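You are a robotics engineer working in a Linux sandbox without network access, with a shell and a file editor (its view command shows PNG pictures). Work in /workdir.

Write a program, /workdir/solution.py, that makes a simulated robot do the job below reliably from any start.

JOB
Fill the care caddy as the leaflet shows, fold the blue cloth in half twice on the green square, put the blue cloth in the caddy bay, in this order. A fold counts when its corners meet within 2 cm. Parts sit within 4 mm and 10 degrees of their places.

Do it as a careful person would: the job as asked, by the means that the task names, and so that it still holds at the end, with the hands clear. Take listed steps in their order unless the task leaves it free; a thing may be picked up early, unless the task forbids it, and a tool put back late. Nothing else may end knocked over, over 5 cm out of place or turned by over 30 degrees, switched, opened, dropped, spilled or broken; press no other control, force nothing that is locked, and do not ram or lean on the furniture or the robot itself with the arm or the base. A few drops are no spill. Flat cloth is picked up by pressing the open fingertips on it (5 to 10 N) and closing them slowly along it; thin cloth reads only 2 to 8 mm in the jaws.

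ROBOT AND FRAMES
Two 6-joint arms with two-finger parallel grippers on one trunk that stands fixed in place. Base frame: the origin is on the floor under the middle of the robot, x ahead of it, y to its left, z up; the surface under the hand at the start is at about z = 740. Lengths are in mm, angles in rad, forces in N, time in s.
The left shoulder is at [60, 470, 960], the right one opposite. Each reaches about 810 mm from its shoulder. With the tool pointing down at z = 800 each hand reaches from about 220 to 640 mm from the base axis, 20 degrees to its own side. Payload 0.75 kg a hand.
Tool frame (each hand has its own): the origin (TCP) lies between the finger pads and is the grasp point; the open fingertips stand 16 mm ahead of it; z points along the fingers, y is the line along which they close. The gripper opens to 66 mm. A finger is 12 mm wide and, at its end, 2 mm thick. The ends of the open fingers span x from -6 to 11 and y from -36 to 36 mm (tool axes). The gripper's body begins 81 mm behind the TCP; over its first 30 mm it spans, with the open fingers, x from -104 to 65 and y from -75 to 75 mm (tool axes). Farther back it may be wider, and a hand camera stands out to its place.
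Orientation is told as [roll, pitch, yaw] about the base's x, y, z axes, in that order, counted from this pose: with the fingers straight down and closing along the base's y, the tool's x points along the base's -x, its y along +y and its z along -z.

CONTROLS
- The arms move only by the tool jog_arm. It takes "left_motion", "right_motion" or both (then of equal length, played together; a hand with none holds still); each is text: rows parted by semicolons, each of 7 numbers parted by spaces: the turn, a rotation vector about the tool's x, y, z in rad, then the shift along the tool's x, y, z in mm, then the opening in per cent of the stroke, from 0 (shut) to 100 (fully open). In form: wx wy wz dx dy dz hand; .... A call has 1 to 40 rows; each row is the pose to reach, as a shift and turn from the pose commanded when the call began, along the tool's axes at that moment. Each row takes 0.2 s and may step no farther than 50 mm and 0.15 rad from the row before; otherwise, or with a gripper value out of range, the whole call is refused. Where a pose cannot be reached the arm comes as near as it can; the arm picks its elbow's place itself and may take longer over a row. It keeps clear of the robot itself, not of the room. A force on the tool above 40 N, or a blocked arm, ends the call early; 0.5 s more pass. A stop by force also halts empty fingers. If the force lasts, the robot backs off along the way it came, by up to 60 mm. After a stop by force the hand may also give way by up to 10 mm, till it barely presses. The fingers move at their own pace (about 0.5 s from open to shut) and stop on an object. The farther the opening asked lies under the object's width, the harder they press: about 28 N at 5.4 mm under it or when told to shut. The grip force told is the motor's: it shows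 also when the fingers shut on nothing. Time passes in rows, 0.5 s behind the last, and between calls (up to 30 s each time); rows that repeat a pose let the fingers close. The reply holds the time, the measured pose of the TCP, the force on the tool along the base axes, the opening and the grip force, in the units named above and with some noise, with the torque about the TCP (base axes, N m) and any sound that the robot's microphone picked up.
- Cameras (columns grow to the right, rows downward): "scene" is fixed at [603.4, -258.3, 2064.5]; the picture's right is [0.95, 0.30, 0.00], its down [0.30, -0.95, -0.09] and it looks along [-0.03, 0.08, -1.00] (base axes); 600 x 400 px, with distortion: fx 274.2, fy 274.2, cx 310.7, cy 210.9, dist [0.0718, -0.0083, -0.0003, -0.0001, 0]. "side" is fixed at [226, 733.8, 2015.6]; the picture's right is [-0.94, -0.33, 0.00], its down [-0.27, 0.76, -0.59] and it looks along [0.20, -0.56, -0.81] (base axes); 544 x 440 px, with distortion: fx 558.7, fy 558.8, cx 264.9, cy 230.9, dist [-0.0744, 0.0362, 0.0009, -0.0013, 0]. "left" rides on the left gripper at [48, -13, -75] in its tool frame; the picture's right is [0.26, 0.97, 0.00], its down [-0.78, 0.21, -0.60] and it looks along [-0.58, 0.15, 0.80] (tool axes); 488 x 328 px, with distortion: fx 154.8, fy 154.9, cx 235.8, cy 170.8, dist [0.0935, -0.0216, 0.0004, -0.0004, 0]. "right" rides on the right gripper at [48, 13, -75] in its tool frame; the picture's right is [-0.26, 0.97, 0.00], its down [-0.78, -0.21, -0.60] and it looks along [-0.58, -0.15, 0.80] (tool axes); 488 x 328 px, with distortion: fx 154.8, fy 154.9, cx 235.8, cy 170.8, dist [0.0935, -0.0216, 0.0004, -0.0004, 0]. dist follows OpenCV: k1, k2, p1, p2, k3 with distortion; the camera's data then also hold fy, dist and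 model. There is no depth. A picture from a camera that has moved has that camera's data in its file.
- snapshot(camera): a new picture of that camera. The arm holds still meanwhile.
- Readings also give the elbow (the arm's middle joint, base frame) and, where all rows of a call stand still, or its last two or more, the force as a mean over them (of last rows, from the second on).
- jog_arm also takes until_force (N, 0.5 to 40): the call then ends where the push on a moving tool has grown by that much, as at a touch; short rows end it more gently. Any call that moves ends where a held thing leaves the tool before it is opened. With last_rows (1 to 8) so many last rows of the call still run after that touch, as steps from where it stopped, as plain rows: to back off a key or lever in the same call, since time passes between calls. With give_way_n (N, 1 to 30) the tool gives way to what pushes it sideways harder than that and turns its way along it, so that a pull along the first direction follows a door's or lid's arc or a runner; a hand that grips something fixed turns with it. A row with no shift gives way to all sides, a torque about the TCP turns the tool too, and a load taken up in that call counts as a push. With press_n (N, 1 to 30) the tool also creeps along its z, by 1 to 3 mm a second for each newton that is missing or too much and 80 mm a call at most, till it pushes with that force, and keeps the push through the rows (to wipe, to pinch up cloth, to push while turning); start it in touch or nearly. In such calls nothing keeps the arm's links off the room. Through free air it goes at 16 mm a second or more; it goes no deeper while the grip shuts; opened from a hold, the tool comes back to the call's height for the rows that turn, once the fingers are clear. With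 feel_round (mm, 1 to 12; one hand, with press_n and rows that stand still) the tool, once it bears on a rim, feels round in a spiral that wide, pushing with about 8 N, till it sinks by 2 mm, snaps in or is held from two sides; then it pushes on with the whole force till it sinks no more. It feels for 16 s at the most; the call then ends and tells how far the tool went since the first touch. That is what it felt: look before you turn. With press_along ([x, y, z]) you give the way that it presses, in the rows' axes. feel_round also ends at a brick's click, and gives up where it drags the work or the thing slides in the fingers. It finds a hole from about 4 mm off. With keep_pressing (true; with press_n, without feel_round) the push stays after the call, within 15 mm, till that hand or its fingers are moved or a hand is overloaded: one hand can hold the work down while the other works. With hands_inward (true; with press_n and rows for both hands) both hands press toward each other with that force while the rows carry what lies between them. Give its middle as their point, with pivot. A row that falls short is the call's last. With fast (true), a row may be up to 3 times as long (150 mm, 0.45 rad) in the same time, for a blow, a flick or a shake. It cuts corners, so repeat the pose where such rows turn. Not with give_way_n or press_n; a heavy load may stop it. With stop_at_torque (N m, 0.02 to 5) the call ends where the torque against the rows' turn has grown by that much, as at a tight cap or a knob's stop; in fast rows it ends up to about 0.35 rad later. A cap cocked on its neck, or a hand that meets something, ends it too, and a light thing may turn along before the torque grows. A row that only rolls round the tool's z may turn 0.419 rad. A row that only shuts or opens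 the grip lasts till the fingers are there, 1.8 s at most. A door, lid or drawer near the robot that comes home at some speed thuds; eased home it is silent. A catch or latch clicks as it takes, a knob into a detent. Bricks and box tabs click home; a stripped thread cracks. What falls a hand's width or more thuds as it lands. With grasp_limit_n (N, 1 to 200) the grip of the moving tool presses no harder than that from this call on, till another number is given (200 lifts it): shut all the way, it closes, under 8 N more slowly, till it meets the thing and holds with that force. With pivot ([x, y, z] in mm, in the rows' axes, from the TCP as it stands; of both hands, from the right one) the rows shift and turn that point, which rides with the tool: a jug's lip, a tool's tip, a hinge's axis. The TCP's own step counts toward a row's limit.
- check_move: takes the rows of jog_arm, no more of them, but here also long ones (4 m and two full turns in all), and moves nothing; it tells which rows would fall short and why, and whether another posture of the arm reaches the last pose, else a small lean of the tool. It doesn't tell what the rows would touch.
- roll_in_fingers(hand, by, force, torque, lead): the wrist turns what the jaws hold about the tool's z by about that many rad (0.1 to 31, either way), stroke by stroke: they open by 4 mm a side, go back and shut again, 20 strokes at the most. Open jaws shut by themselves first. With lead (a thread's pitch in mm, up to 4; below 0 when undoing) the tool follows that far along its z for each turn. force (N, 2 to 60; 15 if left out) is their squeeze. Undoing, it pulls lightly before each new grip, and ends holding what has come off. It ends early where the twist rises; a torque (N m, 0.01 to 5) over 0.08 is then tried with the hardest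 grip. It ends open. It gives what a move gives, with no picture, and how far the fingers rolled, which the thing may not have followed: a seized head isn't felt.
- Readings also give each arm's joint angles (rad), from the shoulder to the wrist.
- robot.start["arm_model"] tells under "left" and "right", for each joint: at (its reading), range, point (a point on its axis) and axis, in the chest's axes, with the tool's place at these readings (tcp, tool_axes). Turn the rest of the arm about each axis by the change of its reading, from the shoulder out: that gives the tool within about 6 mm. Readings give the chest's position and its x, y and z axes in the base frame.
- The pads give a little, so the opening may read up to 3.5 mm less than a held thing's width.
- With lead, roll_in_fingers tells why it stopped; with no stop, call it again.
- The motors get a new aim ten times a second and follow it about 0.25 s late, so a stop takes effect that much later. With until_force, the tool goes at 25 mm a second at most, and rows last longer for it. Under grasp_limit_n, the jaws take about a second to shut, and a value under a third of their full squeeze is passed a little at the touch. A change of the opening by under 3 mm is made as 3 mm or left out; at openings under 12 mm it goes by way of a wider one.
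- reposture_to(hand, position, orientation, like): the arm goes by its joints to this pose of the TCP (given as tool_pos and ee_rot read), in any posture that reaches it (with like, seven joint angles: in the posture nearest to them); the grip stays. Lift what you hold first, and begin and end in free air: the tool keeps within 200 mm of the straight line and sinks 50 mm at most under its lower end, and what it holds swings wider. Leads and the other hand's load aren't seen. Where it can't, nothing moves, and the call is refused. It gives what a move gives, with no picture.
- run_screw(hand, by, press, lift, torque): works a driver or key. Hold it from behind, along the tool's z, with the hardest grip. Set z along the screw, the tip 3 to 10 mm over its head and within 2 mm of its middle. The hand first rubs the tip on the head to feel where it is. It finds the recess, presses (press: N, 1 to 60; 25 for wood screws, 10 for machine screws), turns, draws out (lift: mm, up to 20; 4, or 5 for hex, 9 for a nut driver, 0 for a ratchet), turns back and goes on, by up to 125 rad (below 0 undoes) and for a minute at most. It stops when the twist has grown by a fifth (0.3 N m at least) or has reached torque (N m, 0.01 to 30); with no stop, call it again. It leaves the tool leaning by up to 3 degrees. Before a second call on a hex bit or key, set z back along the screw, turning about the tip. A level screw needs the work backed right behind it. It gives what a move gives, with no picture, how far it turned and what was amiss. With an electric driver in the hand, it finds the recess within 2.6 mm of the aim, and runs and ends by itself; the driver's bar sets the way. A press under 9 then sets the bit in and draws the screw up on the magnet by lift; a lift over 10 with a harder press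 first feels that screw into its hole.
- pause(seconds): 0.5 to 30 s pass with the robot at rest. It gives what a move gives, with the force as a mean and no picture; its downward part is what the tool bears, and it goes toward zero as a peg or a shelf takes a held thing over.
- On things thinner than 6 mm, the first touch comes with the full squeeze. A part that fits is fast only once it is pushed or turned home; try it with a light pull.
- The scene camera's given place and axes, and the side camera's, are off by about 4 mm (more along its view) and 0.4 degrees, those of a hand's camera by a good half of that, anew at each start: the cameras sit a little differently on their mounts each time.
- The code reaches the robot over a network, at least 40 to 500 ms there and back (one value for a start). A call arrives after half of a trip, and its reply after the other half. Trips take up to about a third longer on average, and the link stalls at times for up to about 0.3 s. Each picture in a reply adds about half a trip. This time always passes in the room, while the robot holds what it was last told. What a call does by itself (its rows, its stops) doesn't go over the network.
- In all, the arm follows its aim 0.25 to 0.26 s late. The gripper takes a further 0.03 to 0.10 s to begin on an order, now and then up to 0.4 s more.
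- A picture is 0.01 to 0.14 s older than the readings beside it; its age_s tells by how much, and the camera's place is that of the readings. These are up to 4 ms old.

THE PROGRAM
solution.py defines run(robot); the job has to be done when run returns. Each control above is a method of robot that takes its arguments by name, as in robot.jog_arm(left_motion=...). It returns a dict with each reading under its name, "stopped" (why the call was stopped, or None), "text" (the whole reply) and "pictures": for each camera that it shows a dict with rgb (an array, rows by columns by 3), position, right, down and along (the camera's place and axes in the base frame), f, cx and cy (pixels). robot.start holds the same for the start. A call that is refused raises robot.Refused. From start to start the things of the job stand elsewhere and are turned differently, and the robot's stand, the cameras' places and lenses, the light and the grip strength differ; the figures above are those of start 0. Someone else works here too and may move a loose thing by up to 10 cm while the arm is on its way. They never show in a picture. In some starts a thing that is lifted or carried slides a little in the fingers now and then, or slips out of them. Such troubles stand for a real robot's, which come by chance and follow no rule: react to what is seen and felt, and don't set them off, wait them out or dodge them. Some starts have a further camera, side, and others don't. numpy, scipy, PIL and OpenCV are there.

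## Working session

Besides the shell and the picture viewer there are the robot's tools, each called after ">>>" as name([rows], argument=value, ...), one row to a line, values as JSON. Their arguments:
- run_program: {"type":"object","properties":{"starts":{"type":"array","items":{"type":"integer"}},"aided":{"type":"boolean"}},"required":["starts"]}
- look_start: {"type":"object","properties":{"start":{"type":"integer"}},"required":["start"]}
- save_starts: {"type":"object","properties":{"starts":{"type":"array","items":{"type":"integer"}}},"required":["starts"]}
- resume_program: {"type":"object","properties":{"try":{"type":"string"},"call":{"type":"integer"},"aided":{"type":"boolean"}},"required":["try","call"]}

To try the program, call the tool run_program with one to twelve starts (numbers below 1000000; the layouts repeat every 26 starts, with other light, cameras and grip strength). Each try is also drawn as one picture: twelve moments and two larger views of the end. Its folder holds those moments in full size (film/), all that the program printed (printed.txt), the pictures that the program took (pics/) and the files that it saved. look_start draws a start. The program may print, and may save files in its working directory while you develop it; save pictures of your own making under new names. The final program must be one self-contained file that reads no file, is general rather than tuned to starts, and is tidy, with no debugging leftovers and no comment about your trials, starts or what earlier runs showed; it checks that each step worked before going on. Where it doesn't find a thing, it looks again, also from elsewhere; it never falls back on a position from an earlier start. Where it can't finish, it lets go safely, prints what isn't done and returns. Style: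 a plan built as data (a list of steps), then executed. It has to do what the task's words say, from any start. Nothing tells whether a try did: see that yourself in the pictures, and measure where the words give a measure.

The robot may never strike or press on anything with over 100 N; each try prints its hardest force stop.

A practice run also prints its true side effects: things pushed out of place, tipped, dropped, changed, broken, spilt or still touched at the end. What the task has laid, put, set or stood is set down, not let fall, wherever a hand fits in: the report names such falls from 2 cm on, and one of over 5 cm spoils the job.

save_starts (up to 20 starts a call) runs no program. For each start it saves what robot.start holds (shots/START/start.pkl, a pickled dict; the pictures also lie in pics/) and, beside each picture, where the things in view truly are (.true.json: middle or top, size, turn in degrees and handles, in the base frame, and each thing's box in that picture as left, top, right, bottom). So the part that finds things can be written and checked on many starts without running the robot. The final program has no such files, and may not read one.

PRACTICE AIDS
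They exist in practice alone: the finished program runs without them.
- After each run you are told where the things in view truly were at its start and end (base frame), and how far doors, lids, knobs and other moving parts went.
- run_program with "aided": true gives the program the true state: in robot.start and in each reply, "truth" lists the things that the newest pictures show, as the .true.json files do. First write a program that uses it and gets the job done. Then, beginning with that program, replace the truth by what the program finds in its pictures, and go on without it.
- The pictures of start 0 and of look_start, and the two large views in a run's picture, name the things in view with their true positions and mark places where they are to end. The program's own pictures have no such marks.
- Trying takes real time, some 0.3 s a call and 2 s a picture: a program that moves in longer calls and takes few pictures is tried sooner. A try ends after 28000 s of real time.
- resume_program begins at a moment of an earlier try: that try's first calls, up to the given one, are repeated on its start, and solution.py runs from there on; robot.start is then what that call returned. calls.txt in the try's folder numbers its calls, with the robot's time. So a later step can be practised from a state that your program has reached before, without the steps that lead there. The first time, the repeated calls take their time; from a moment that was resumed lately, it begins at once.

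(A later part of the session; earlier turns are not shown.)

```bash
cd /workdir; cat dev/clothlib.py; cat exp/cloth16.py; cat exp/cloth17.py
```

```text
from dev.view import *
import pickle
class Lab:
    def __init__(s,robot,ck=None):
        s.robot=robot; s.shots=[]
        if ck:
            s.L,s.R,s.cal,s.off=robot.restore(ck)
            s.L.robot=s.R.robot=robot; s.off=(s.cal.square[:3,3]-robot.truth['green square']['top'])*[1,1,0]
        else:
            s.L,s.R=Arm(robot,'left'),Arm(robot,'right'); s.cal=calibrate(robot,s.L,s.R)
            s.off=(s.cal.caddy[:3,3]-robot.truth['care caddy']['centre'])*[1,1,0]
            s.ck('calibrated')
        sq=s.cal.square[:3,3]; s.centre=np.array([max(sq[0]-140,440),min(sq[1]+135,-470),TABLE])
    def ck(s,name=''): s.robot.checkpoint((s.L,s.R,s.cal,s.off),name)
    def corners(s,tag,look=True,at=None,quiet=False):
        R=s.R
        if look:
            at=s.centre if at is None else at
            R.opening=66; R.swing(tool_pose([at[0]-30,at[1],1060],0,-5)); p=R.look()
        else: s.robot.snapshot(camera='scene')
        t=s.robot.truth['blue cloth']; c=np.array(t['own_corners'])+s.off
        quiet or print(tag,(c-s.centre).round().astype(int).tolist(),'top',t['top_z'],'open',t.get('lies_open'))
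        if look:
            xr,yr=(at[0]-190,at[0]+190),(at[1]-190,at[1]+190); im=top(p,xr,yr,1.3)
            for k,q in enumerate(c): cv2.circle(im,top_px(q,xr,yr,1.3),3,(0,0,255),1); label(im,k,tuple(np.add(top_px(q,xr,yr,1.3),5).tolist()))
            s.shots.append((tag,p,im,c))
        return c
    def snap(s,tag):
        p=s.R.look(); s.shots.append((tag,p,cv2.resize(bgr(p)[:,70:400],(293,293),interpolation=cv2.INTER_AREA),np.array(s.robot.truth['blue cloth']['own_corners'])+s.off))
    def best(s,p,closing):
        return min([tool_pose(p,closing-90+k,0) for k in(0,180)],key=lambda T:abs(s.R.joints_for(T)[5]))
    def touch(s,p,closing,opening,force=7):
        R=s.R; T=s.best([p[0],p[1],TABLE+FINGERTIP+9],closing)
        R.opening=opening; R.swing(shifted(T,[0,0,50])); R.line(T,80); R.settle(T,3,.3,tries=3)
        z0=R.tool[2,3]; R.set_opening(opening,12,press_n=force)
        s.info='z %.1f %.1f tilt %.1f'%(z0,R.tool[2,3],np.degrees(R.tool[2,1]))
        return T
    def pinch(s,p,closing,opening=36,force=7,rows=10):
        R=s.R; T=s.touch(p,closing,opening,force); R.set_opening(0,rows,press_n=force)
        print('  pinch',s.info,'w',R.width,'xy',R.tool[:2,3]-T[:2,3]); return T
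    def release(s,opening=25):
        R=s.R; print('  release at',R.tool[:3,3]-s.centre,'w',R.width); R.set_opening(opening,3); R.lift(810,80)
    def slide(s,p,q,closing,opening,turn_by=0,force=5,speed=60):
        R=s.R; T=s.touch(p,closing,opening,force); S=R.tool
        G=pose([q[0],q[1],S[2,3]],turn([0,0,np.radians(turn_by)])@T[:3,:3])
        R.line(G,speed,press_n=force); print('  slide',s.info,'miss',R.tool[:3,3]-G[:3,3],R.force); R.lift(810,80)
    def carry(s,q,height=1.0,end=8,turn_by=0,lean=0):
        R=s.R; S=R.tool; d=(q-S[:3,3])*[1,1,0]; span=norm(d); ax=np.cross(unit(d),UP)
        def way(u):
            h=height*span/2*(1-abs(2*u-1)**1.4)+end*min(1,4*u)
            return pose(S[:3,3]+d*u+UP*h,turn(ax*np.radians(lean)*u)@turn([0,0,np.radians(turn_by)*u])@S[:3,:3])
        R.trace(way,80)
    def now(s):
        s.robot.snapshot(camera='right'); return np.array(s.robot.truth['blue cloth']['own_corners'])+s.off
    def show(s,c): return (c-s.centre).round().astype(int).tolist()
    def carry_steps(s,q,height,end=8,n=4,lean=0,power=1.4):
        R=s.R; S=R.tool; d=(q-S[:3,3])*[1,1,0]; ax=np.cross(unit(d),UP)
        def way(u): return pose(S[:3,3]+d*u+UP*(height*(1-abs(2*u-1)**power)+end*min(1,4*u)),turn(ax*np.radians(lean)*u)@S[:3,:3])
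        for k in range(n):
            R.trace(lambda u:way((k+u)/n),70); s.snap(f'carry {k}'); print('   ',(R.tool[:3,3]-s.centre).round(),R.width,s.show(s.shots[-1][3]))
    def inward(s,p,corner,r=45):
        g=table_grid((-r,r),(-r,r),2,0).reshape(-1,3); g=g[np.hypot(g[:,0],g[:,1])<r]; uv=p.pixels(g+corner*[1,1,0]+[0,0,TABLE+2])
        b=(signal_of(p.sample(p.rgb,uv),'blue')>.12)&p.shows(uv)
        return unit(g[b].mean(0))
    TIP=np.array([2,0,16.])
    def tip_pose(s,p,heading,lean=0,flip=None):
        Ts=[tool_pose((0,0,0),heading,lean,sp) for sp in(0,180)]; Ts=[shifted(T,p-apply(T,s.TIP)) for T in Ts]
        return Ts[flip] if flip is not None else min(Ts,key=lambda T:abs(s.R.joints_for(T)[5]))
    def tip(s): return apply(s.R.tool,s.TIP)
    def press(s,opening,rows,force): s.R.set_opening(opening,rows,press_n=force,press_along=[round(float(v),4) for v in -s.R.tool[2,:3]])
    def pinch2(s,p,heading,lean=0,opening=36,force=7,flip=None):
        """closing axis is across the heading"""
        R=s.R; T=s.tip_pose(np.r_[p[:2],TABLE+9+7*np.sin(np.radians(abs(lean)))],heading,lean,flip)
        R.opening=opening; R.swing(shifted(T,[0,0,45])); R.line(T,80); R.settle(T,2.5,.3,s.TIP,tries=3); z0=s.tip()[2]
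        s.press(opening,12,force); a=s.tip(); tilt=np.degrees(R.tool[2,1]); s.press(0,10,force)
        print('  pinch slack %.0f z %.1f %.1f tilt %.1f w %.1f'%(R.slack(T),z0,a[2],tilt,R.width),(a-p)[:2],(s.tip()-p)[:2]); return R.width>.8
    def sweep(s,pts,G,speed=70):
        """tip through the points, turning evenly to the axes of G"""
        R=s.R; S=R.tool; pts=np.array([s.tip(),*pts]); t=np.cumsum([0,*np.linalg.norm(np.diff(pts,axis=0),axis=1)]); t/=t[-1]
        def way(u):
            T=blend(S,G,u); return shifted(T,np.array([np.interp(u,t,x) for x in pts.T])-apply(T,s.TIP))
        R.trace(way,speed)
    def save(s):
        grid([label(im,t) for t,p,im,c in s.shots],s.cols if hasattr(s,'cols') else 5,'shots.png'); pickle.dump(s.shots,open('shots.pkl','wb'))
    def onto_square(s):
        c=s.corners('start',False)
        for k in range(2):
            order=np.argsort(c[:,1]); edge=c[order[:2]].mean(0); mid=c.mean(0); inward=unit((mid-edge)*[1,1,0])
            p=edge+40*inward; q=s.centre+[0,-100,0]
            if k and norm((p-q)[:2])<15 and abs(bearing(inward)-90)<12: break
            s.slide(p,q,bearing(inward)+90,60,90-bearing(inward)); c=s.corners('slid')
        return c
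def variant(first):
    import os
    return int(os.path.basename(os.getcwd())[:3])-first
def run_lab(f,ck=None):
    def run(robot):
        lab=Lab(robot,ck)
        try: f(lab)
        finally: lab.save()
    return run
def enh(im):
    l=cv2.cvtColor(im,cv2.COLOR_BGR2LAB).astype(np.float32); b=(im[...,0].astype(int)-im[...,1])>20
    if b.sum()>100:
        m=np.median(l[...,0][b]); l[...,0]=np.where(b,(l[...,0]-m)*4+140,l[...,0])
    return cv2.cvtColor(l.clip(0,255).astype(np.uint8),cv2.COLOR_LAB2BGR)
def _save(s): grid([label(enh(im),t) for t,p,im,c in s.shots],getattr(s,'cols',5),'shots.png'); pickle.dump(s.shots,open('shots.pkl','wb'))
Lab.save=_save
def flat(v): return unit(np.asarray(v,float)*[1,1,0])
def flip_over(s,p,in0,q,out1,W=46,height=110,low=8,sweep=60,tag='',via=None,lean=0,look=False):
    """pinch at p (closing along in0); material point p ends at q, in0 turned to out1"""
    R=s.R; tb=(bearing(out1)-bearing(in0)+180)%360-180
    best=min((0,1),key=lambda f:max(abs(R.joints_for(s.tip_pose(p,bearing(in0)+90,0,f))[5]),abs(R.joints_for(s.tip_pose(p,bearing(in0)+90,0,f))[5]+0*tb),abs(R.joints_for(s.tip_pose(q,bearing(out1)+90,0,f))[5])))
    if not s.pinch2(p,bearing(in0)+90,0,W,flip=best): s.release(W); return False
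    if look: s.snap(tag+' pinched')
    e=np.r_[(q-out1*W/2)[:2],TABLE+low]; G=s.tip_pose(e,bearing(out1)+90,0,best)
    a=s.tip(); mid=(a+e)/2 if via is None else via
    s.sweep([np.r_[mid[:2],TABLE+height],e+UP*4],shifted(G,UP*4)); R.settle(G,2,2,s.TIP,tries=2)
    s.snap(tag+' carried'); print('  carried w %.1f'%R.width,(s.tip()-e),s.show(s.shots[-1][3]))
    S=R.tool; S=shifted(S,UP*(e[2]-s.tip()[2])); n=8
    path=[R.joints_for(shifted(S,out1*sweep*(k+1)/n)) for k in range(n)]; lead=R.aim()-R.joints
    R.jog([j+lead for j in path],np.minimum(np.arange(1,n+1)*2*sweep/n,45)); print('  swept',s.tip()-e)
    R.lift(810,80); return True
def observer(s):
    L=s.L; eye=np.array([380,-130,930.]); best=None
    for tilt in(50,60,70,80):
        for y in(-230,-200,-170,-140,-100):
            T=tool_pose([330,y,900],-72,tilt,0)
            if L.slack(T)>0 and (best is None): best=T
    L.opening=66; L.swing(tool_pose([330,100,950],-50,30)); L.swing(best); s.obs=True; print('observer',best[:3,3])
def watch(s,tag):
    p=s.L.look(); u,v=p.pixels(s.centre+[0,0,20]).round().astype(int); im=cv2.getRectSubPix(bgr(p),(170,130),(float(u),float(v)))
    c=np.array(s.robot.truth['blue cloth']['own_corners'])+s.off; im=cv2.resize(im,None,fx=2.25,fy=2.25,interpolation=cv2.INTER_CUBIC)
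    s.shots.append((tag,p,im,c)); print('  ',tag,'tip',(s.tip()-s.centre).round(),'w',s.R.width,s.show(c)); return c
def stroke(s,a,b,h,opening=0,across=False,speed=70,first=None):
    R=s.R; d=flat(b-a); T=s.tip_pose(np.r_[a[:2],TABLE+h],bearing(d)+(0 if across else 90)); R.opening=opening
    R.swing(shifted(T,UP*45)); R.line(shifted(T,UP*((first or h)-h+2)-d*4),90); z0=s.tip()[2]-TABLE
    G=shifted(T,(b-a)*[1,1,0]); R.line(G,speed); z1=s.tip()[2]-TABLE; R.lift(805,120); c=s.now(); print('  stroke h %.0f: %.1f %.1f'%(h,z0,z1),s.show(c)); return c
def midfold(s,W=42,inset=24,apex=120,end=12,lean=40):
    R=s.R
    for t in range(3):
        c=s.now(); M=(c[3]+c[0])/2; F=(c[1]+c[2])/2; d=flat(F-M)
        f=min((0,1),key=lambda f:abs(R.joints_for(s.tip_pose(M,bearing(d)+90,0,f))[5]))
        if s.pinch2(M+inset*d,bearing(d)+90,0,W,flip=f): break
        s.release(W)
    a=s.tip(); c=s.now(); F=(c[1]+c[2])/2; e=np.r_[(F-d*(inset+W/2))[:2],TABLE+end]
    G=shifted(pose(axes=turn(np.cross(UP,d)*np.radians(lean)))@s.tip_pose(np.zeros(3),bearing(d)+90,0,f),e)
    s.sweep([np.r_[((a+e)/2)[:2],TABLE+apex],e],G); R.set_opening(30,1); R.lift(820,100)
def leaned(s,p,closing,d,lean,f):
    return shifted(pose(axes=turn(np.cross(UP,d)*np.radians(lean)))@s.tip_pose(np.zeros(3),closing+90,0,f),p)
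def pinch3(s,T,W,force=7,rows=10):
    R=s.R; R.opening=W; R.swing(shifted(T,[0,0,45])); R.line(T,80); R.settle(T,2.5,.3,s.TIP,tries=3); p=apply(T,s.TIP)
    s.press(W,10,force); a=s.tip(); s.press(0,rows,force); s.info='w %.1f drift %s'%(R.width,(s.tip()-p)[:2].round()); return R.width>.8
def tipped(s,p,d,lean,f):
    """closing along d, the back of the tool leaning towards d"""
    return leaned(s,p,bearing(d),d,lean,f)
def pinch4(s,T,W,inward,shift,force=7,rows=10):
    """the hand goes inward by shift while closing"""
    R=s.R; R.opening=W; R.swing(shifted(T,[0,0,45])); R.line(T,80); R.settle(T,2.5,.3,s.TIP,tries=3); p=apply(T,s.TIP)
    s.press(W,10,force); a=s.tip(); S=R.command; t=np.arange(1,rows+1)/rows
    R.jog([R.backward(shifted(S,inward*shift*min(1,u+.1)*1.1)) for u in t],W*(1-t),press_n=force,press_along=[0,0,1])
    s.info='w %.1f drift %s moved %s'%(R.width,(a-p)[:2].round(),(s.tip()-a)[:2].round()); return R.width>.8
def corner_over(s,c,inw,goal,out,W=46,inset=35,shift=23,apex=110,lean=40,short=48,h=17,via=(0,0,0),tag='',snap=True,speed=80,opening=40,sharp=.0):
    R=s.R; p=np.r_[(c+inset*inw)[:2],TABLE+9]; e=np.r_[(goal-short*out)[:2],TABLE+h]
    f=min((0,1),key=lambda f:-min(R.slack(tipped(s,p,inw,0,f)),R.slack(tipped(s,e,out,lean,f)),20)+max(abs(R.joints_for(tipped(s,p,inw,0,f))[5]),abs(R.joints_for(tipped(s,e,out,lean,f))[5])))
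    ok=pinch4(s,tipped(s,p,inw,0,f),W,inw,shift); G=tipped(s,e,out,lean,f); print(tag,s.info,'slack %.0f'%R.slack(G))
    if not ok: s.release(W); return False
    a=s.tip(); S=R.tool
    def way(u):
        th=np.pi*u; q=a+(e-a)*((1-sharp)*(1-np.cos(th))/2+sharp*u)+np.sin(th)*(UP*(apex-h/2)+via); T=blend(S,G,u); return shifted(T,q-apply(T,s.TIP))
    R.trace(way,speed); R.settle(G,2,3,s.TIP,tries=2)
    if snap: s.snap(tag+' held'); print('   held',(s.tip()-e).round(),s.show(s.shots[-1][3]))
    R.set_opening(opening,1); R.line(shifted(R.tool,-60*R.tool[:3,2]),80); return True
def gaps(c,pairs=((3,0),(2,1))): return 'GAPS '+' '.join(str((c[a]-c[b]).round()) for a,b in pairs)
def corner_over(s,c,inw,goal,out,inner=34,outer=-10,sh=1,apex=110,lean=20,short=28,h=14,via=(0,0,0),tag='',snap=True,speed=80,opening=30,sharp=.0,force=7,watchn=0):
    R=s.R; W=inner-outer; p=np.r_[(c+(outer+W/2)*inw)[:2],TABLE+9]; e=np.r_[(goal-short*out)[:2],TABLE+h]
    def path(a,S,f):
        G0=tipped(s,e,out,0,f)
        def way(u):
            th=np.pi*u; q=a+(e-a)*((1-sharp)*(1-np.cos(th))/2+sharp*u)+np.sin(th)*(UP*(apex-h/2)+via); T=blend(S,G0,min(1,u/.85))
            T=pose(axes=turn(np.cross(UP,out)*np.radians(lean)*np.clip(2.5*u-1.5,0,1)))@T
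            return shifted(T,q-apply(T,s.TIP))
        return way
    def worst(f):
        way=path(p,tipped(s,p,inw,0,f),f); J=np.array([R.joints_for(way(u)) for u in np.linspace(0,1,21)])
        return min(min(R.slack(way(u)) for u in np.linspace(0,1,21)),30)-abs(J[:,5]).max()-1000*(abs(np.diff(J,axis=0)).max()>1.5)
    f=max((0,1),key=worst); T=tipped(s,p,inw,0,f)
    for t in range(2):
        R.opening=W; R.swing(shifted(T,[0,0,35])); R.line(T,90); R.settle(T,2.5,.4,s.TIP,tries=3); s.press(W,8,force); S=R.command; t=np.arange(1,11)/10
        R.jog([R.backward(shifted(S,inw*sh*W/2*min(1,u+.1)*1.15)) for u in t],W*(1-t),press_n=force,press_along=[0,0,1]); print(tag,'w',R.width,'slack %.0f'%worst(f))
        if R.width>.8: break
        s.release(W); return False
    way=path(s.tip(),R.tool,f)
    if watchn:
        for k in range(watchn): R.trace(lambda u:way((k+u)/watchn),speed); watch(s,f'{tag}{k}')
    else: R.trace(way,speed)
    R.settle(way(1),2,3,s.TIP,tries=2)
    if snap: s.snap(tag+' held'); print('   held w',R.width,(s.tip()-e).round(),s.show(s.shots[-1][3]))
    R.set_opening(opening,1); R.line(shifted(R.tool,-60*R.tool[:3,2]),80); return True
def near(a,b): return b+(a-b+180)%360-180
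def frame_of(C,D):
    """origin, towards the crease (given by the sign), towards D"""
    return (C+D)/2*[1,1,0]+[0,0,TABLE],flat(D-C)
def world(o,x,y,w,ref):
    sg=np.sign(np.cross(x,y)[2]); return np.r_[(o+w[0]*x+w[1]*y)[:2],TABLE+w[2],near(bearing(x)+sg*w[3],ref),w[4]]
def polyline(s,ws,f):
    ws=np.array(ws); t=np.cumsum([0]+[max(norm(b[:3]-a[:3]),norm(b[3:]-a[3:])*1.5,1) for a,b in zip(ws,ws[1:])]); t/=t[-1]
    def way(u):
        w=np.array([np.interp(u,t,v) for v in ws.T]); return tipped(s,w[:3],level(w[3]),w[4],f)
    return way
def choose_flip(s,ws):
    R=s.R
    def worst(f):
        way=polyline(s,ws,f); T=[way(u) for u in np.linspace(0,1,41)]; J=np.array([R.joints_for(t) for t in T])
        return min(min(map(R.slack,T)),30)-abs(J[:,5]).max()-1000*(abs(np.diff(J,axis=0)).max()>1.2)
    f=max((0,1),key=worst); return f,worst(f)
def take_corner(s,c,inw,f,inner=34,outer=-10,sh=1,force=7,z=9,tilt=2):
    R=s.R; W=inner-outer; T=tipped(s,np.r_[(c+(outer+W/2)*inw)[:2],TABLE+z],inw,-tilt,f)
    R.opening=W; R.swing(shifted(T,[0,0,35])); R.line(T,90); R.settle(T,2.5,.4,s.TIP,tries=3); s.press(W,8,force); S=R.command; t=np.arange(1,11)/10
    R.jog([R.backward(shifted(S,inw*sh*W/2*min(1,u+.1)*1.15)) for u in t],W*(1-t),press_n=force,press_along=[0,0,1]); return R.width>.8
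def let_go(s,opening=30): R=s.R; R.set_opening(opening,1); R.line(shifted(R.tool,-60*R.tool[:3,2]),80)
def fold_one(s,A,D,C,W,speed=85,tag='',steps=False,inner=34):
    R=s.R; c=s.now(); o,y=frame_of(c[C],c[D]); x=np.cross(y,UP); x*=np.sign(x@(c[A]-o)); inw=flat(c[C]-c[A])
    ws=[np.r_[c[A]+inner*inw,bearing(inw),0]]
    for w in W: ws.append(world(o,x,y,w,ws[-1][3]))
    f,sl=choose_flip(s,ws); ok=take_corner(s,c[A],inw,f,inner); print(tag,'w',R.width,'slack %.0f'%sl)
    if not ok: return s.release(40)
    ws[0][:3]=s.tip(); rel=lambda c:np.round([(c-o)@x,(c-o)@y,c[:,2]-TABLE]).T.astype(int).tolist()
    for part in([ws[k:k+2] for k in range(len(ws)-2)] if steps else [ws[:-1]]):
        R.trace(polyline(s,part,f),speed); s.snap(tag); c=s.shots[-1][3]; print('   ',rel(c))
    o2,y2=frame_of(c[C],c[D]); x2=np.cross(y2,UP); x2*=np.sign(x2@x)
    way=polyline(s,[ws[-2],world(o2,x2,y2,W[-1],ws[-2][3])],f); R.trace(way,speed); R.settle(way(1),2,3,s.TIP,tries=2); s.snap(tag); print('   held',rel(s.shots[-1][3]),'tip z %.0f'%(s.tip()[2]-TABLE))
    let_go(s); c=s.corners(tag+' done'); print('   end',rel(c)); return c

def carry(s,c0,inw,frame,W,tag,speed=85,inner=34,tilt=2,outer=-10,track=None,snap=False):
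    R=s.R; o,x,y=frame; ws=[np.r_[c0+inner*inw,bearing(inw),-tilt]]
    for w in W: ws.append(world(o,x,y,w,ws[-1][3]))
    rel=lambda c:np.round([(c-o)@x,(c-o)@y,c[:,2]-TABLE]).T.astype(int)[s.order].tolist()
    f,sl=choose_flip(s,ws); ok=take_corner(s,c0,inw,f,inner,outer,tilt=tilt,z=8+tilt); w0=R.width
    if not ok: print(tag,'EMPTY',w0); s.release(40); return None
    ws[0][:3]=s.tip(); R.trace(polyline(s,ws[:-1],f),speed)
    if snap: s.snap(tag)
    c=s.now(); print(tag,'w',w0,R.width,'slack %.0f'%sl,'high',rel(c)); o2,x2,y2=track(c)
    way=polyline(s,[ws[-2],world(o2,x2,y2,W[-1],ws[-2][3])],f); R.trace(way,speed); R.settle(way(1),2,3,s.TIP,tries=2)
    c=s.now(); print('   tip',np.round([(s.tip()-o)@x,(s.tip()-o)@y,s.tip()[2]-TABLE]).astype(int),'held',rel(c))
    let_go(s); c=s.corners(tag+' done',quiet=True); print('   end',rel(c),'top',s.robot.truth['blue cloth']['top_z']-TABLE); return c
def name_corners(s):
    c=s.now(); far=np.argsort(-c[:,0]); A,B=sorted(far[:2],key=lambda k:-c[k,1]); D,C=sorted(far[2:],key=lambda k:-c[k,1]); s.order=[A,D,B,C]; return c
def first_fold(s,W,**kw):
    for t in range(2):
        c=name_corners(s); A,D,B,C=s.order
        def fr(c): o,y=frame_of(c[C],c[D]); return o,np.cross(y,UP),y
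        c=carry(s,c[A],flat(c[C]-c[A]),fr(c),W,'one',track=fr,**kw)
        if c is not None: print('   GAP1 %.0f %.0f'%(norm((c[A]-c[D])[:2]),norm((c[B]-c[C])[:2]))); return c
def second_fold(s,W,**kw):
    A,D,B,C=s.order
    for t in range(2):
        c=s.now(); u=flat(c[D]-c[C]); v=np.cross(u,UP); inw=unit(v-u); fr=lambda c:((c[B]+c[C])/2*[1,1,0]+[0,0,TABLE],u,v)
        c=carry(s,(c[A]+c[D])/2,inw,fr(c),W,'two',track=fr,**{'inner':37,'outer':-16,'tilt':4,**kw})
        if c is not None: print('   GAP2 %.0f'%np.linalg.norm(c[:,None,:2]-c[None,:,:2],axis=2).max()); return c
from dev.clothlib import *
W1=[[140,5,87,205,0],[56,-22,101,205,-22],[6,30,86,151,-18],[18,128,16,115,25]]
W2=[[175,90,90,148,-8],[105,100,70,172,-12],[46,75,52,212,-8],[22,24,19,220,15]]
def main(s):
    s.cols=2; s.onto_square(); s.ck('flat')
    first_fold(s,W1); s.ck('one'); second_fold(s,W2); s.ck('two')
run=run_lab(main)
from dev.clothlib import *
TESTS=[(37,-14,4,1,7),(37,-14,4,0,7),(37,-14,1.5,1,7),(37,-14,7,1,7),(50,-12,3,1,7),(50,-12,3,0,7),(44,-12,3,1,13),(58,6,0,1,7),(58,6,0,0,7),(70,10,0,1,7),(70,10,0,0,12),(50,8,0,1,10),(50,8,0,0,10)]
def main(s):
    R=s.R; s.cols=7; c=name_corners(s); A,D,B,C=3,0,2,1
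    for n,(inner,outer,tilt,sh,force) in enumerate(TESTS):
        u=flat(c[D]-c[C]); inw=unit(np.cross(u,UP)-u); m=(c[A]+c[D])/2; W=inner-outer
        f=min((0,1),key=lambda f:abs(R.joints_for(tipped(s,m,inw,0,f))[5]))
        rel=lambda q,t:np.round([(q-t)@inw,(q-t)@np.cross(UP,inw),q[2]-t[2]]).astype(int).tolist()
        take_corner(s,m,inw,f,inner,outer,sh,force,9+tilt,tilt); w=R.width; z=s.tip()[2]-TABLE; t1=np.degrees(R.tool[:3,1]@inw*R.tool[2,1])
        R.line(shifted(R.tool,UP*34+inw*10),80); s.snap(f'{n}'); c1=s.shots[-1][3]; t=s.tip(); w1=R.width
        p_=s.shots[-1][1]; uu,v=p_.pixels(t); s.shots[-1]=(s.shots[-1][0],p_,cv2.resize(cv2.getRectSubPix(bgr(p_),(110,90),(float(uu),float(v-15))),None,fx=1.5,fy=1.5,interpolation=cv2.INTER_CUBIC),c1)
        print(n,TESTS[n],'A-D',rel(c[A],c[D])[:2],f'z {z:.1f} tilt {t1:.1f} w {w:.1f} {w1:.1f} A',rel(c1[A],t),'D',rel(c1[D],t))
        R.line(shifted(R.tool,-UP*20-inw*(10+(10 if w1>.8 else 0))),80); R.set_opening(W,2); R.lift(800,100); c=s.now()
        if norm(c[A]-c[D])>30: print('apart',s.show(c)); break
run=run_lab(main,'/workdir/runs/037_start1/ck_0065.pkl')
```

```bash
cd /workdir; cat sim/cloth.py sim/g.py sim/o4.py; for f in S H; do tail -n 3 v/o4$f.txt; done
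```

```text
import numpy as np,cv2
from sim.jit import Jit
N=17; V=N*N; CELL=280/(N-1); T=2*(N-1)**2
SRC='''
def broad():
    ncand=0
    for j in range(T):
        c=(X[TA[j]]+X[TB[j]]+X[TC[j]])*0.33333
        for i in range(V):
            if sq(X[i]-c)<520.:
                if OK[j*V+i]>0 and ncand<29000:
                    CV[ncand]=i; CT[ncand]=j; ncand+=1
            else: SIDE[j*V+i]=0
def narrow():
    ncon=0
    for k in range(ncand):
        i=CV[k]; j=CT[k]; a=X[TA[j]]; e1=X[TB[j]]-a; e2=X[TC[j]]-a; p=X[i]-a
        m=cross(e1,e2); r=1./(sq(m)+1e-6); u=dot(cross(p,e2),m)*r; v=dot(cross(e1,p),m)*r; kk=j*V+i
        lo=min(min(u,v),1.-u-v); m=m*sqrt(r); h=dot(p,m)
        if lo>-0.12 and abs(h)<5. and ncon<5000:
            if SIDE[kk]==0:
                SIDE[kk]=1
                if h<0.: SIDE[kk]=2
            if SIDE[kk]==2:
                m=-m; h=-h
            if h<thick+1.2:
                w=max(1.-u-v,0.); u=max(u,0.); v=max(v,0.); r=1./(u+v+w); u*=r; v*=r; w*=r
                KV[ncon]=i; KA[ncon]=TA[j]; KB[ncon]=TB[j]; KC[ncon]=TC[j]; KN[ncon]=m; KU[ncon]=u; KW[ncon]=w; KQ[ncon]=v
                KM[ncon]=1./(1.+u*u+v*v+w*w); ncon+=1
        else: SIDE[kk]=0
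def step():
    for i in range(V):
        p=X[i]; v=(p-P[i])*fade+grav; P[i]=p; X[i]=p+v
    for k in range(nbend):
        i=BA[k]; j=BB[k]; kk=BC[k]; d=X[i]+X[kk]-X[j]*2.; h=sq(d)*BL[k]; d=d*(BK[k]*(1.+h*h*hard))+(d-P[i]-P[kk]+P[j]*2.)*bdamp
        e1=X[i]-X[kk]; e1=e1*(BK[k]*spread*h/sqrt(sq(e1)+1.))
        X[i]+=e1-d; X[kk]-=d+e1; X[j]+=d+d
    for k in range(nedge):
        i=EA[k]; j=EB[k]; d=X[j]-X[i]; r=1./sqrt(sq(d)+1e-6); h=1.-EL[k]*r; d=d*max(h*EK[k],h*ED[k]); X[i]+=d; X[j]-=d
    for k in range(ncon):
        i=KV[k]; ia=KA[k]; ib=KB[k]; ic=KC[k]; w=KW[k]; u=KU[k]; v=KQ[k]; m=KN[k]
        d=X[i]-X[ia]*w-X[ib]*u-X[ic]*v; h=thick-dot(d,m)
        if h>0.:
            h=min(h,0.02); d=d-(P[i]-P[ia]*w-P[ib]*u-P[ic]*v); d=d-m*dot(d,m)
            d=(m*h-d*min(1.,mucc*h/sqrt(sq(d)+1e-14)))*KM[k]
            X[i]+=d; X[ia]-=d*w; X[ib]-=d*u; X[ic]-=d*v
    for k in range(npin):
        ia=PA[k]; ib=PB[k]; ic=PC[k]; w=PW[k]; u=PU[k]; v=PQ[k]; PT[k]+=PD[k]
        d=(PT[k]-X[ia]*w-X[ib]*u-X[ic]*v)*PK[k]; d=d*min(1.,cap/sqrt(sq(d)+1e-12)); X[ia]+=d*w; X[ib]+=d*u; X[ic]+=d*v
    for i in range(V):
        p=X[i]; h=1.-zof(p)
        if h>0.:
            d=(p-P[i])*plane; X[i]=p+up*h-d*min(1.,mu*h/sqrt(sq(d)+1e-14))
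def run():
    broad()
    for irun in range(nouter):
        narrow()
        for jrun in range(ninner): step()
'''
A={'X':('v',V),'P':('v',V),'OK':('i',T*V),'SIDE':('i',T*V),'KN':('v',5001),'PT':('v',200),'PD':('v',200)}
for names,kind,n in(('TA TB TC','i',T),('CV CT','i',30000),('KV KA KB KC','i',5001),('KU KW KQ KM','f',5001),('BA BB BC EA EB','i',1500),('BK BL EL EK ED','f',1500),('PA PB PC','i',200),('PW PU PQ PK','f',200)):
    A.update({k:(kind,n) for k in names.split()})
IDX=np.arange(V).reshape(N,N); UV=np.stack(np.meshgrid(*[np.linspace(-140,140,N)]*2,indexing='ij'),-1).reshape(-1,2)
TRI=np.array([t for i in range(N-1) for j in range(N-1) for a,b,c,d in[(IDX[i,j],IDX[i+1,j],IDX[i+1,j+1],IDX[i,j+1])] for t in(((a,b,c),(a,c,d)) if (i+j)%2==0 else ((a,b,d),(b,c,d)))])
CORNERS=[IDX[0,0],IDX[-1,0],IDX[-1,-1],IDX[0,-1]]
DEFAULT=dict(spread=.9,hard=1.2,stretch=100,squash=.0035,push=.2,mode=0,ell=16,twist=.5,shear=.15,mu=.39,mucc=1.12,air=3.5,bdamp=.0023)
class Cloth:
    def __init__(s,dt=.0005,**kw):
        s.j=j=Jit(SRC,A,dict(V=V,T=T)); s.a=a=j.a; s.dt=dt; s.frame=.025
        a['TA'][:],a['TB'][:],a['TC'][:]=TRI.T
        ij=np.stack(np.divmod(np.arange(V),N),1); a['OK'][:]=(np.abs(ij[TRI][:,:,None]-ij[None,None]).sum(3).min(1)>1).ravel()
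        s.config(**kw); s.reset()
    def config(s,**kw):
        s.p=p={**DEFAULT,**kw}; a=s.a; dt=s.dt; E=[];B=[]
        k=9810*p['ell']**3/CELL**4*dt*dt; sh=p['shear']*(dt/.0005)**2; st=p['stretch']*(dt/.0005)**2
        for di,dj in((1,1),(1,-1),(1,0),(0,1)):
            diag=di and dj
            for par in(0,1):
                for i in range(N):
                    for j in range(N):
                        if (i if di else j)%2==par and 0<=i+di<N and 0<=j+dj<N and (not diag or [1,(i+j)%2==0,dj>0,dj<0][p['mode']]): E.append((IDX[i,j],IDX[i+di,j+dj],CELL*np.hypot(di,dj),g:=.5*(sh/(1+sh) if diag else st/(1+st)),min(g,.5*(p['squash'] if diag else p['push'])*(dt/.0005)**2)))
            for par in(0,1,2):
                for i in range(N):
                    for j in range(N):
                        if (i if di else j)%3==par and min(i-di,j-dj,j+dj)>=0 and max(i+di,j+dj,j-dj)<N:
                            B.append((IDX[i-di,j-dj],IDX[i,j],IDX[i+di,j+dj],k*p['twist']/4 if diag else k*(1-p['twist']/2),.25/CELL**2/(di*di+dj*dj)))
        for names,L in(('EA EB EL EK ED',E),('BA BB BC BK BL',B)):
            for n,col in zip(names.split(),zip(*L)): a[n][:len(L)]=col
        s.j.set(spread=p['spread']*CELL,hard=p['hard'],nedge=len(E),nbend=len(B),fade=1-p['air']*dt,grav=[0,0,-9810*dt*dt],bdamp=p['bdamp']*dt/.0005,thick=2.,mu=p['mu'],mucc=p['mucc'],up=[0,0,1],plane=[1,1,0],ninner=10,nouter=round(s.frame/dt/10),cap=.5)
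    def reset(s,x=None):
        s.a['X'][:]=0; s.a['X'][:,:3]=np.c_[UV,np.ones(V)] if x is None else x; s.a['P'][:]=s.a['X']; s.a['SIDE'][:]=0; s.unpin()
    def state(s): return s.a['X'].copy(),s.a['P'].copy(),s.a['SIDE'].astype(np.int8)
    def restore(s,st): s.a['X'][:],s.a['P'][:],s.a['SIDE'][:]=st; s.unpin()
    @property
    def x(s): return s.a['X'][:,:3].astype(float)
    def unpin(s): s.j.set(npin=0); s.n=0
    def pin(s,tris,bary,k=.5):
        n=s.n=len(tris); a=s.a; s.j.set(npin=n); tris=np.array(tris); bary=np.array(bary)
        a['PA'][:n],a['PB'][:n],a['PC'][:n]=tris.T; a['PW'][:n],a['PU'][:n],a['PQ'][:n]=bary.T; a['PK'][:n]=k/(bary**2).sum(1)
        at=(s.x[tris]*bary[...,None]).sum(1); a['PT'][:n,:3]=at; return at
    def advance(s,targets=None):
        if s.n: s.a['PD'][:s.n,:3]=(targets-s.a['PT'][:s.n,:3])*(s.dt/s.frame)
        s.j('run')
    def wait(s,t):
        for _ in range(round(t/s.frame)): s.advance(s.a['PT'][:s.n,:3].copy())
    def under(s,p,reach=0.):
        """every layer under the point: (triangle, weights)"""
        P=s.x[TRI]; e1,e2,q=P[:,1,:2]-P[:,0,:2],P[:,2,:2]-P[:,0,:2],p[:2]-P[:,0,:2]; cr=lambda a,b:a[:,0]*b[:,1]-a[:,1]*b[:,0]
        det=cr(e1,e2)+1e-9; u,v=cr(q,e2)/det,cr(e1,q)/det; b=np.c_[1-u-v,u,v]
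        return [(TRI[k],b[k]) for k in np.nonzero(b.min(1)>=0)[0]]
    def pinch(s,tip,W,t=.6):
        """tip: pose of the point between the fingertips (tool axes); both fingers stick to all layers under them"""
        hits=[];loc=[]
        for side in(-1,1):
            for x in(-5,0,5):
                h=s.under(tip[:3,3]+tip[:3,0]*x+tip[:3,1]*side*W/2); h.sort(key=lambda h:h[1]@s.x[h[0],2])
                for layer,hit in enumerate(h): hits.append(hit); loc.append((x,side,layer,len(h)))
        if not hits: return False
        loc=np.array(loc,float); at=s.pin(*zip(*hits),k=.1); layers=loc[:,3].max()
        end=tip[:3,3]+loc[:,:1]*tip[:3,0]*[1,1,0]+(loc[:,1]*(2+2*loc[:,2]))[:,None]*tip[:3,1]; end[:,2]=1.5+2*loc[:,2]
        rel=(s.x-tip[:3,3])@tip[:3,:3]; mid=(abs(rel[:,1])<W/2-6)&(abs(rel[:,0])<40); n=round(t/s.frame)
        for k in range(n):
            if k<n/4: s.a['X'][mid,2]+=.06
            s.advance(at+(end-at)*(k+1)/n)
        rel=(s.x-tip[:3,3])@tip[:3,:3]; up=-rel[:,2]
        inside=np.nonzero((abs(rel[:,1])<9+2*layers)&(abs(rel[:,0])<9+.3*up)&(up>7))[0]
        hits+=[((i,i,i),(1.,0,0)) for i in inside]; at=s.pin(*zip(*hits),k=.1)
        s.local=(at-tip[:3,3])@tip[:3,:3]; s.local[len(loc):,1]=s.local[len(loc):,1].clip(-2*layers,2*layers); s.tip=tip
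        s.move(lambda u:tip,.1); return True
    def press(s,tip,W):
        hits=[h for side in(-1,1) for x in(-5,5) for h in s.under(tip[:3,3]+tip[:3,0]*x+tip[:3,1]*side*W/2)]
        if not hits: return False
        at=s.pin(*zip(*hits),k=.1); at[:,2]=np.minimum(at[:,2],1+2*(len(hits)-1)//4); s.local=(at-tip[:3,3])@tip[:3,:3]; s.move(lambda u:tip,.2); return True
    def move(s,way,t,each=None):
        n=max(round(t/s.frame),1)
        for k in range(n):
            s.tip=way((k+1)/n); s.advance(s.local@s.tip[:3,:3].T+s.tip[:3,3] if s.n else None)
            if each: each(k/n)
    def through(s,poses,t=.2):
        """linear steps of the held points through these poses, t seconds each"""
        s.frame,f=.05,s.frame; s.j.set(nouter=round(s.frame/s.dt/10)); n=max(round(t/s.frame),1)
        for P in poses:
            a=s.a['PT'][:s.n,:3].astype(float); b=s.local@P[:3,:3].T+P[:3,3]; s.tip=P
            for k in range(n): s.advance(a+(b-a)*(k+1)/n)
        s.frame=f; s.j.set(nouter=round(s.frame/s.dt/10))
    def release(s,t=.6): s.unpin(); s.wait(t)
    def corners(s): return s.x[CORNERS]
def draw(x,az=0,el=90,size=260,span=400,centre=(0,0,0),tip=None):
    """x up and y left when seen from above; the first top face is blue, the under face orange"""
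    a,e=np.radians([az,el]); fw=np.array([np.cos(a)*np.cos(e),np.sin(a)*np.cos(e),-np.sin(e)]); rt=np.array([np.sin(a),-np.cos(a),0]); dn=np.cross(fw,rt)
    px=lambda p:((np.stack([(p-centre)@rt,(p-centre)@dn],-1)/span+.5)*size*16).astype(np.int32)
    im=np.full((size,size,3),(150,175,140),np.uint8); P=x[TRI]; n=np.cross(P[:,1]-P[:,0],P[:,2]-P[:,0]); n/=np.linalg.norm(n,axis=1)[:,None]+1e-9
    key=-(P.mean(1)@fw) if el<80 else P[:,:,2].mean(1)
    if el<80: key=key*.2+P[:,:,2].mean(1)
    edge=(abs(UV).max(1)>139)
    for k in np.argsort(key):
        f=n[k]@fw; sh=.45+.55*abs(n[k]@[.4,.3,.86]); col=np.array((235,160,90) if f<0 else (90,170,245))*sh
        q=px(P[k]); cv2.fillConvexPoly(im,q,col.tolist(),cv2.LINE_8,4); m=edge[TRI[k]]
        if m.sum()==2 and abs(UV[TRI[k]][m][0]-UV[TRI[k]][m][1]).min()<1: cv2.line(im,*map(tuple,q[m].tolist()),(0,0,0),1,cv2.LINE_AA,4)
    for k,q in enumerate(px(x[CORNERS])//16): cv2.circle(im,tuple(q.tolist()),2,(0,0,255),-1); cv2.putText(im,str(k),tuple((q+3).tolist()),0,.35,(255,255,255),1)
    if tip is not None: cv2.line(im,*map(tuple,px(np.array([tip[:3,3],tip[:3,3]-60*tip[:3,2]])).tolist()),(30,30,30),2,cv2.LINE_AA,4)
    return im
"""corner grasps; the edge x=+140 is folded towards -x: A=2 -> D=3, B=1 -> C=0"""
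from sim.fold import *
from lib import unit,level,bearing,UP,norm,blend
def material(uv):
    P=UV[TRI]; e1,e2,q=P[:,1]-P[:,0],P[:,2]-P[:,0],uv-P[:,0]; cr=lambda a,b:a[:,0]*b[:,1]-a[:,1]*b[:,0]
    det=cr(e1,e2); u,v=cr(q,e2)/det,cr(e1,q)/det; b=np.c_[1-u-v,u,v]; k=b.min(1).argmax(); return TRI[k],b[k]
def frame(p,yaw,lean=0):
    """x across, y along the closing line (inward at the pinch, outward at the goal), z up the fingers"""
    return pose(p,turn([0,0,np.radians(yaw-90)])@turn([-np.radians(lean),0,0]))
_h={}
def grab(ks,inner=28):
    hits=[];loc=[]
    for n,k in enumerate(ks):
        if (k,inner) not in _h:
            q=UV[CORNERS[k]]; d=-unit(q); a=np.array([-d[1],d[0]]); _h[k,inner]=[(material(q+d*(inner-z)+a*x),z) for z in(0,6,12) for x in(-5,5)]
        for h,z in _h[k,inner]: hits.append(h); loc.append((z,n))
    at=c.pin(*zip(*hits),k=.15); loc=np.array(loc,float); tip=at[loc[:,0]==0].mean(0); inw=unit((tip-at[loc[:,0]==12].mean(0))*[1,1,0]); tip[2]=min(tip[2],3*len(ks))
    F=frame(tip,bearing(inw)); L0=(at-tip)@F[:3,:3]; L1=np.c_[np.sign(L0[:,0])*5,2.2*(loc[:,1]-loc[:,1].mean()),loc[:,0]+1]
    for u in np.linspace(0,1,13)[1:]:
        th=u*np.pi/2; c.advance((L0*(1-u)+u*np.c_[L1[:,0],L1[:,1]*np.sin(th)-L1[:,2]*np.cos(th),L1[:,2]*np.sin(th)])@F[:3,:3].T+tip)
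    c.local=L1; c.tip=F; c.at=np.r_[tip,bearing(inw),0]; return tip,bearing(inw)
def to(*ws,speed=110):
    for w in ws:
        w=np.array(w,float); w[2]=max(w[2],6); t=max(norm(w[:3]-c.at[:3])/speed,norm(w[3:]-c.at[3:])/60,.1); n=int(np.ceil(t/.15))
        c.through([frame(q[:3],*q[3:]) for q in np.linspace(c.at,w,n+1)[1:]],.15); c.at=w
def near(a,b): return b+(a-b+180)%360-180
def arc(goal,out,apex,lean=20,short=28,h=16,sharp=0,n=12,each=None):
    a=c.at.copy(); e=np.r_[(goal-short*level(out))[:2],h]; out=near(out,a[3])
    for u in np.linspace(0,1,n+1)[1:]:
        th=np.pi*u; to(np.r_[a[:3]+(e-a[:3])*((1-sharp)*(1-np.cos(th))/2+sharp*u)+np.sin(th)*UP*(apex-h/2),a[3]+(out-a[3])*min(1,u/.85),lean*np.clip(2.5*u-1.5,0,1)]); each and each(u)
def top(t=''): return label(draw(c.x,0,90,200,400),t)
def side(t='',az=60,el=30):
    T=c.tip.copy(); T[:3,2]*=-1; return label(draw(c.x,az,el,200,400,(0,0,30),T),t)
def show(): return c.corners().round().astype(int).tolist()
def bottom_frame():
    """origin: the middle of the bottom's open edge; x towards the crease"""
    k=c.corners(); y=unit((k[3]-k[0])*[1,1,0]); return (k[0]+k[3])/2*[1,1,0],np.cross(y,UP),y
def place(sgn,w):
    """w: along from the open edge, out from the middle line to the corner's side, height, yaw (as for side +), lean"""
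    o,x,y=bottom_frame(); return np.r_[(o+w[0]*x+sgn*w[1]*y)[:2],w[2],near(bearing(x)+sgn*w[3],c.at[3]),w[4]]
def result():
    k=c.corners(); return norm(k[2]-k[3]),norm(k[1]-k[0]),np.linalg.norm(c.x-c.x[IDX[::-1].ravel()],axis=1).mean()
def slid():
    o,x,y=bottom_frame(); return norm(o-[-140,0,0]),bearing(x)
_cfg={}
def shake(seed,amount=1):
    """one of 48 variants of the cloth; returns a generator for the other noise"""
    k=seed%48
    if k not in _cfg:
        r=np.random.default_rng(k+1000); n=r.standard_normal(7).clip(-1.7,1.7)
        c.config(ell=15.5*np.exp(.15*n[0]),mu=.4*np.exp(.12*n[1]),mucc=1.1*np.exp(.12*n[2]),shear=.15*np.exp(.6*n[3]),twist=.5+.15*n[4],spread=.9*np.exp(.3*n[5]),squash=.0035*np.exp(.8*n[6]),mode=k%4)
        _cfg[k]=c.p,{q:c.j.get(q) for q in('nedge','nbend')},{q:c.a[q].copy() for q in 'EA EB EL EK ED BA BB BC BK BL'.split()}
    p,cnt,arr=_cfg[k]; c.p=p; c.j.set(**{q:int(v) for q,v in cnt.items()},mu=p['mu'],mucc=p['mucc'],spread=p['spread']*CELL)
    for q,v in arr.items(): c.a[q][:]=v
    return np.random.default_rng(seed)
def grab_at(p,inw):
    """every layer under the inner finger at p is caught, with what lies outward of it stood up in the jaws"""
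    hits=[];loc=[]; H=c.under(np.r_[p[:2],0]); H.sort(key=lambda h:h[1]@c.x[h[0],2]); a=np.array([-inw[1],inw[0]])
    for n,(tri,b) in enumerate(H):
        J=(UV[tri[1:]]-UV[tri[0]]).T@np.linalg.pinv((c.x[tri[1:],:2]-c.x[tri[0],:2]).T); q=b@UV[tri]
        for z in(0,10,20):
            for x in(-5,5):
                m=q+unit(J@-inw[:2])*z+unit(J@a)*x
                if abs(m).max()<=140: hits.append(material(m)); loc.append((z,n,x))
    if len(hits)<2: return False
    at=c.pin(*zip(*hits),k=.15); loc=np.array(loc,float); tip=np.r_[p[:2],2*len(H)]
    F=frame(tip,bearing(inw)); L0=(at-tip)@F[:3,:3]; L1=np.c_[-loc[:,2],2.3*(loc[:,1]-(len(H)-1)/2),loc[:,0]+1]
    for u in np.linspace(0,1,17)[1:]:
        th=u*np.pi/2; off=L1[:,1]; Lr=np.c_[L1[:,0],off*np.sin(th)-L1[:,2]*np.cos(th),L1[:,2]*np.sin(th)+off*np.cos(th)]; k=min(1,2*u)
        c.advance((L0*(1-k)+k*Lr)@F[:3,:3].T+tip)
    c.local=L1; c.tip=F; c.at=np.r_[tip,bearing(inw),0]; return len(H)
from sim.g import *
import pickle
NAME=sys.argv[2] if len(sys.argv)>2 else 'S'
X0=np.array({'S':[140,10,100,205,0, 50,-10,115,200,0, 35,70,125,170,0, 60,125,85,140,0, 20,122,16,125,20, 0.],
 'H':[190,30,140,205,0, 100,-30,160,200,0, 20,0,140,180,0, 10,110,100,150,0, 20,122,16,125,20, 0.]}[NAME])
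S=np.array([30,30,22,20,10]*4+[5,5,3,12,8,.25])
def path(z):
    p=X0+S*z; W=p[:-1].reshape(5,5).copy(); W[:4,4]=W[:4,4].clip(-20,20); W[4,4]=np.clip(W[4,4],0,28); W[4,2]=np.clip(W[4,2],12,28); return W,np.clip(100*np.exp(p[-1]),60,170)
def run(z,seed,ims=None):
    W,speed=path(z); r=shake(seed); c.reset(); grab([2],int(r.choice([22,25,28]))); W[:,:3]+=r.normal(0,2,(5,3))
    for w in [place(1,w) for w in W[:4]]: to(w,speed=speed); ims is not None and ims.append(side(az=70))
    to(place(1,W[4]),speed=speed); c.release(.4); g=result(); ims is not None and ims.append(top('%.0f %.0f %.0f'%g))
    return np.sqrt(g[0]+.7*g[1]+1.5*g[2]+.15*abs(slid()[1])+.05*slid()[0])
def f(z,it): return np.mean([run(z,it*2+k) for k in range(2)])**2+.03*z@z
def report(z,best):
    pickle.dump(z,open(f'sim/o4{NAME}.pkl','wb')); W,speed=path(z); ims=[]; print(W.round().astype(int).tolist(),round(speed)); out=[]
    for seed in range(12): run(z,seed,ims if seed<3 else None); out.append('%.0f/%.0f/%.0f'%result())
    print(*out,flush=True); grid(ims,5,f'v/o4{NAME}.png')
if __name__=='__main__': cma(f,np.zeros(len(S)),1,int(sys.argv[1]),lam=24,show=25,report=report,seeded=True,pool=False)
it 125 best 20.5 median 50.6 sigma 0.30 t 2190
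[[114, -6, 102, 141, -11], [-35, -29, 69, 198, -13], [21, 34, 140, 228, 4], [33, 109, 74, 127, -20], [13, 118, 24, 131, 12]] 170
3/3/2 2/7/4 4/17/8 17/6/11 4/4/3 6/100/15 4/11/5 17/161/44 2/3/2 3/10/6 13/88/21 14/70/31
it 100 best 70.7 median 50.7 sigma 0.30 t 2218
[[192, 73, 118, 212, 11], [75, -42, 119, 222, -12], [-14, -6, 152, 179, 2], [18, 100, 83, 140, 20], [19, 127, 19, 122, 17]] 80
2/14/6 5/4/6 2/3/2 11/21/22 5/8/6 8/9/11 33/28/29 8/69/32 2/11/6 4/6/8 11/104/28 9/35/15
```

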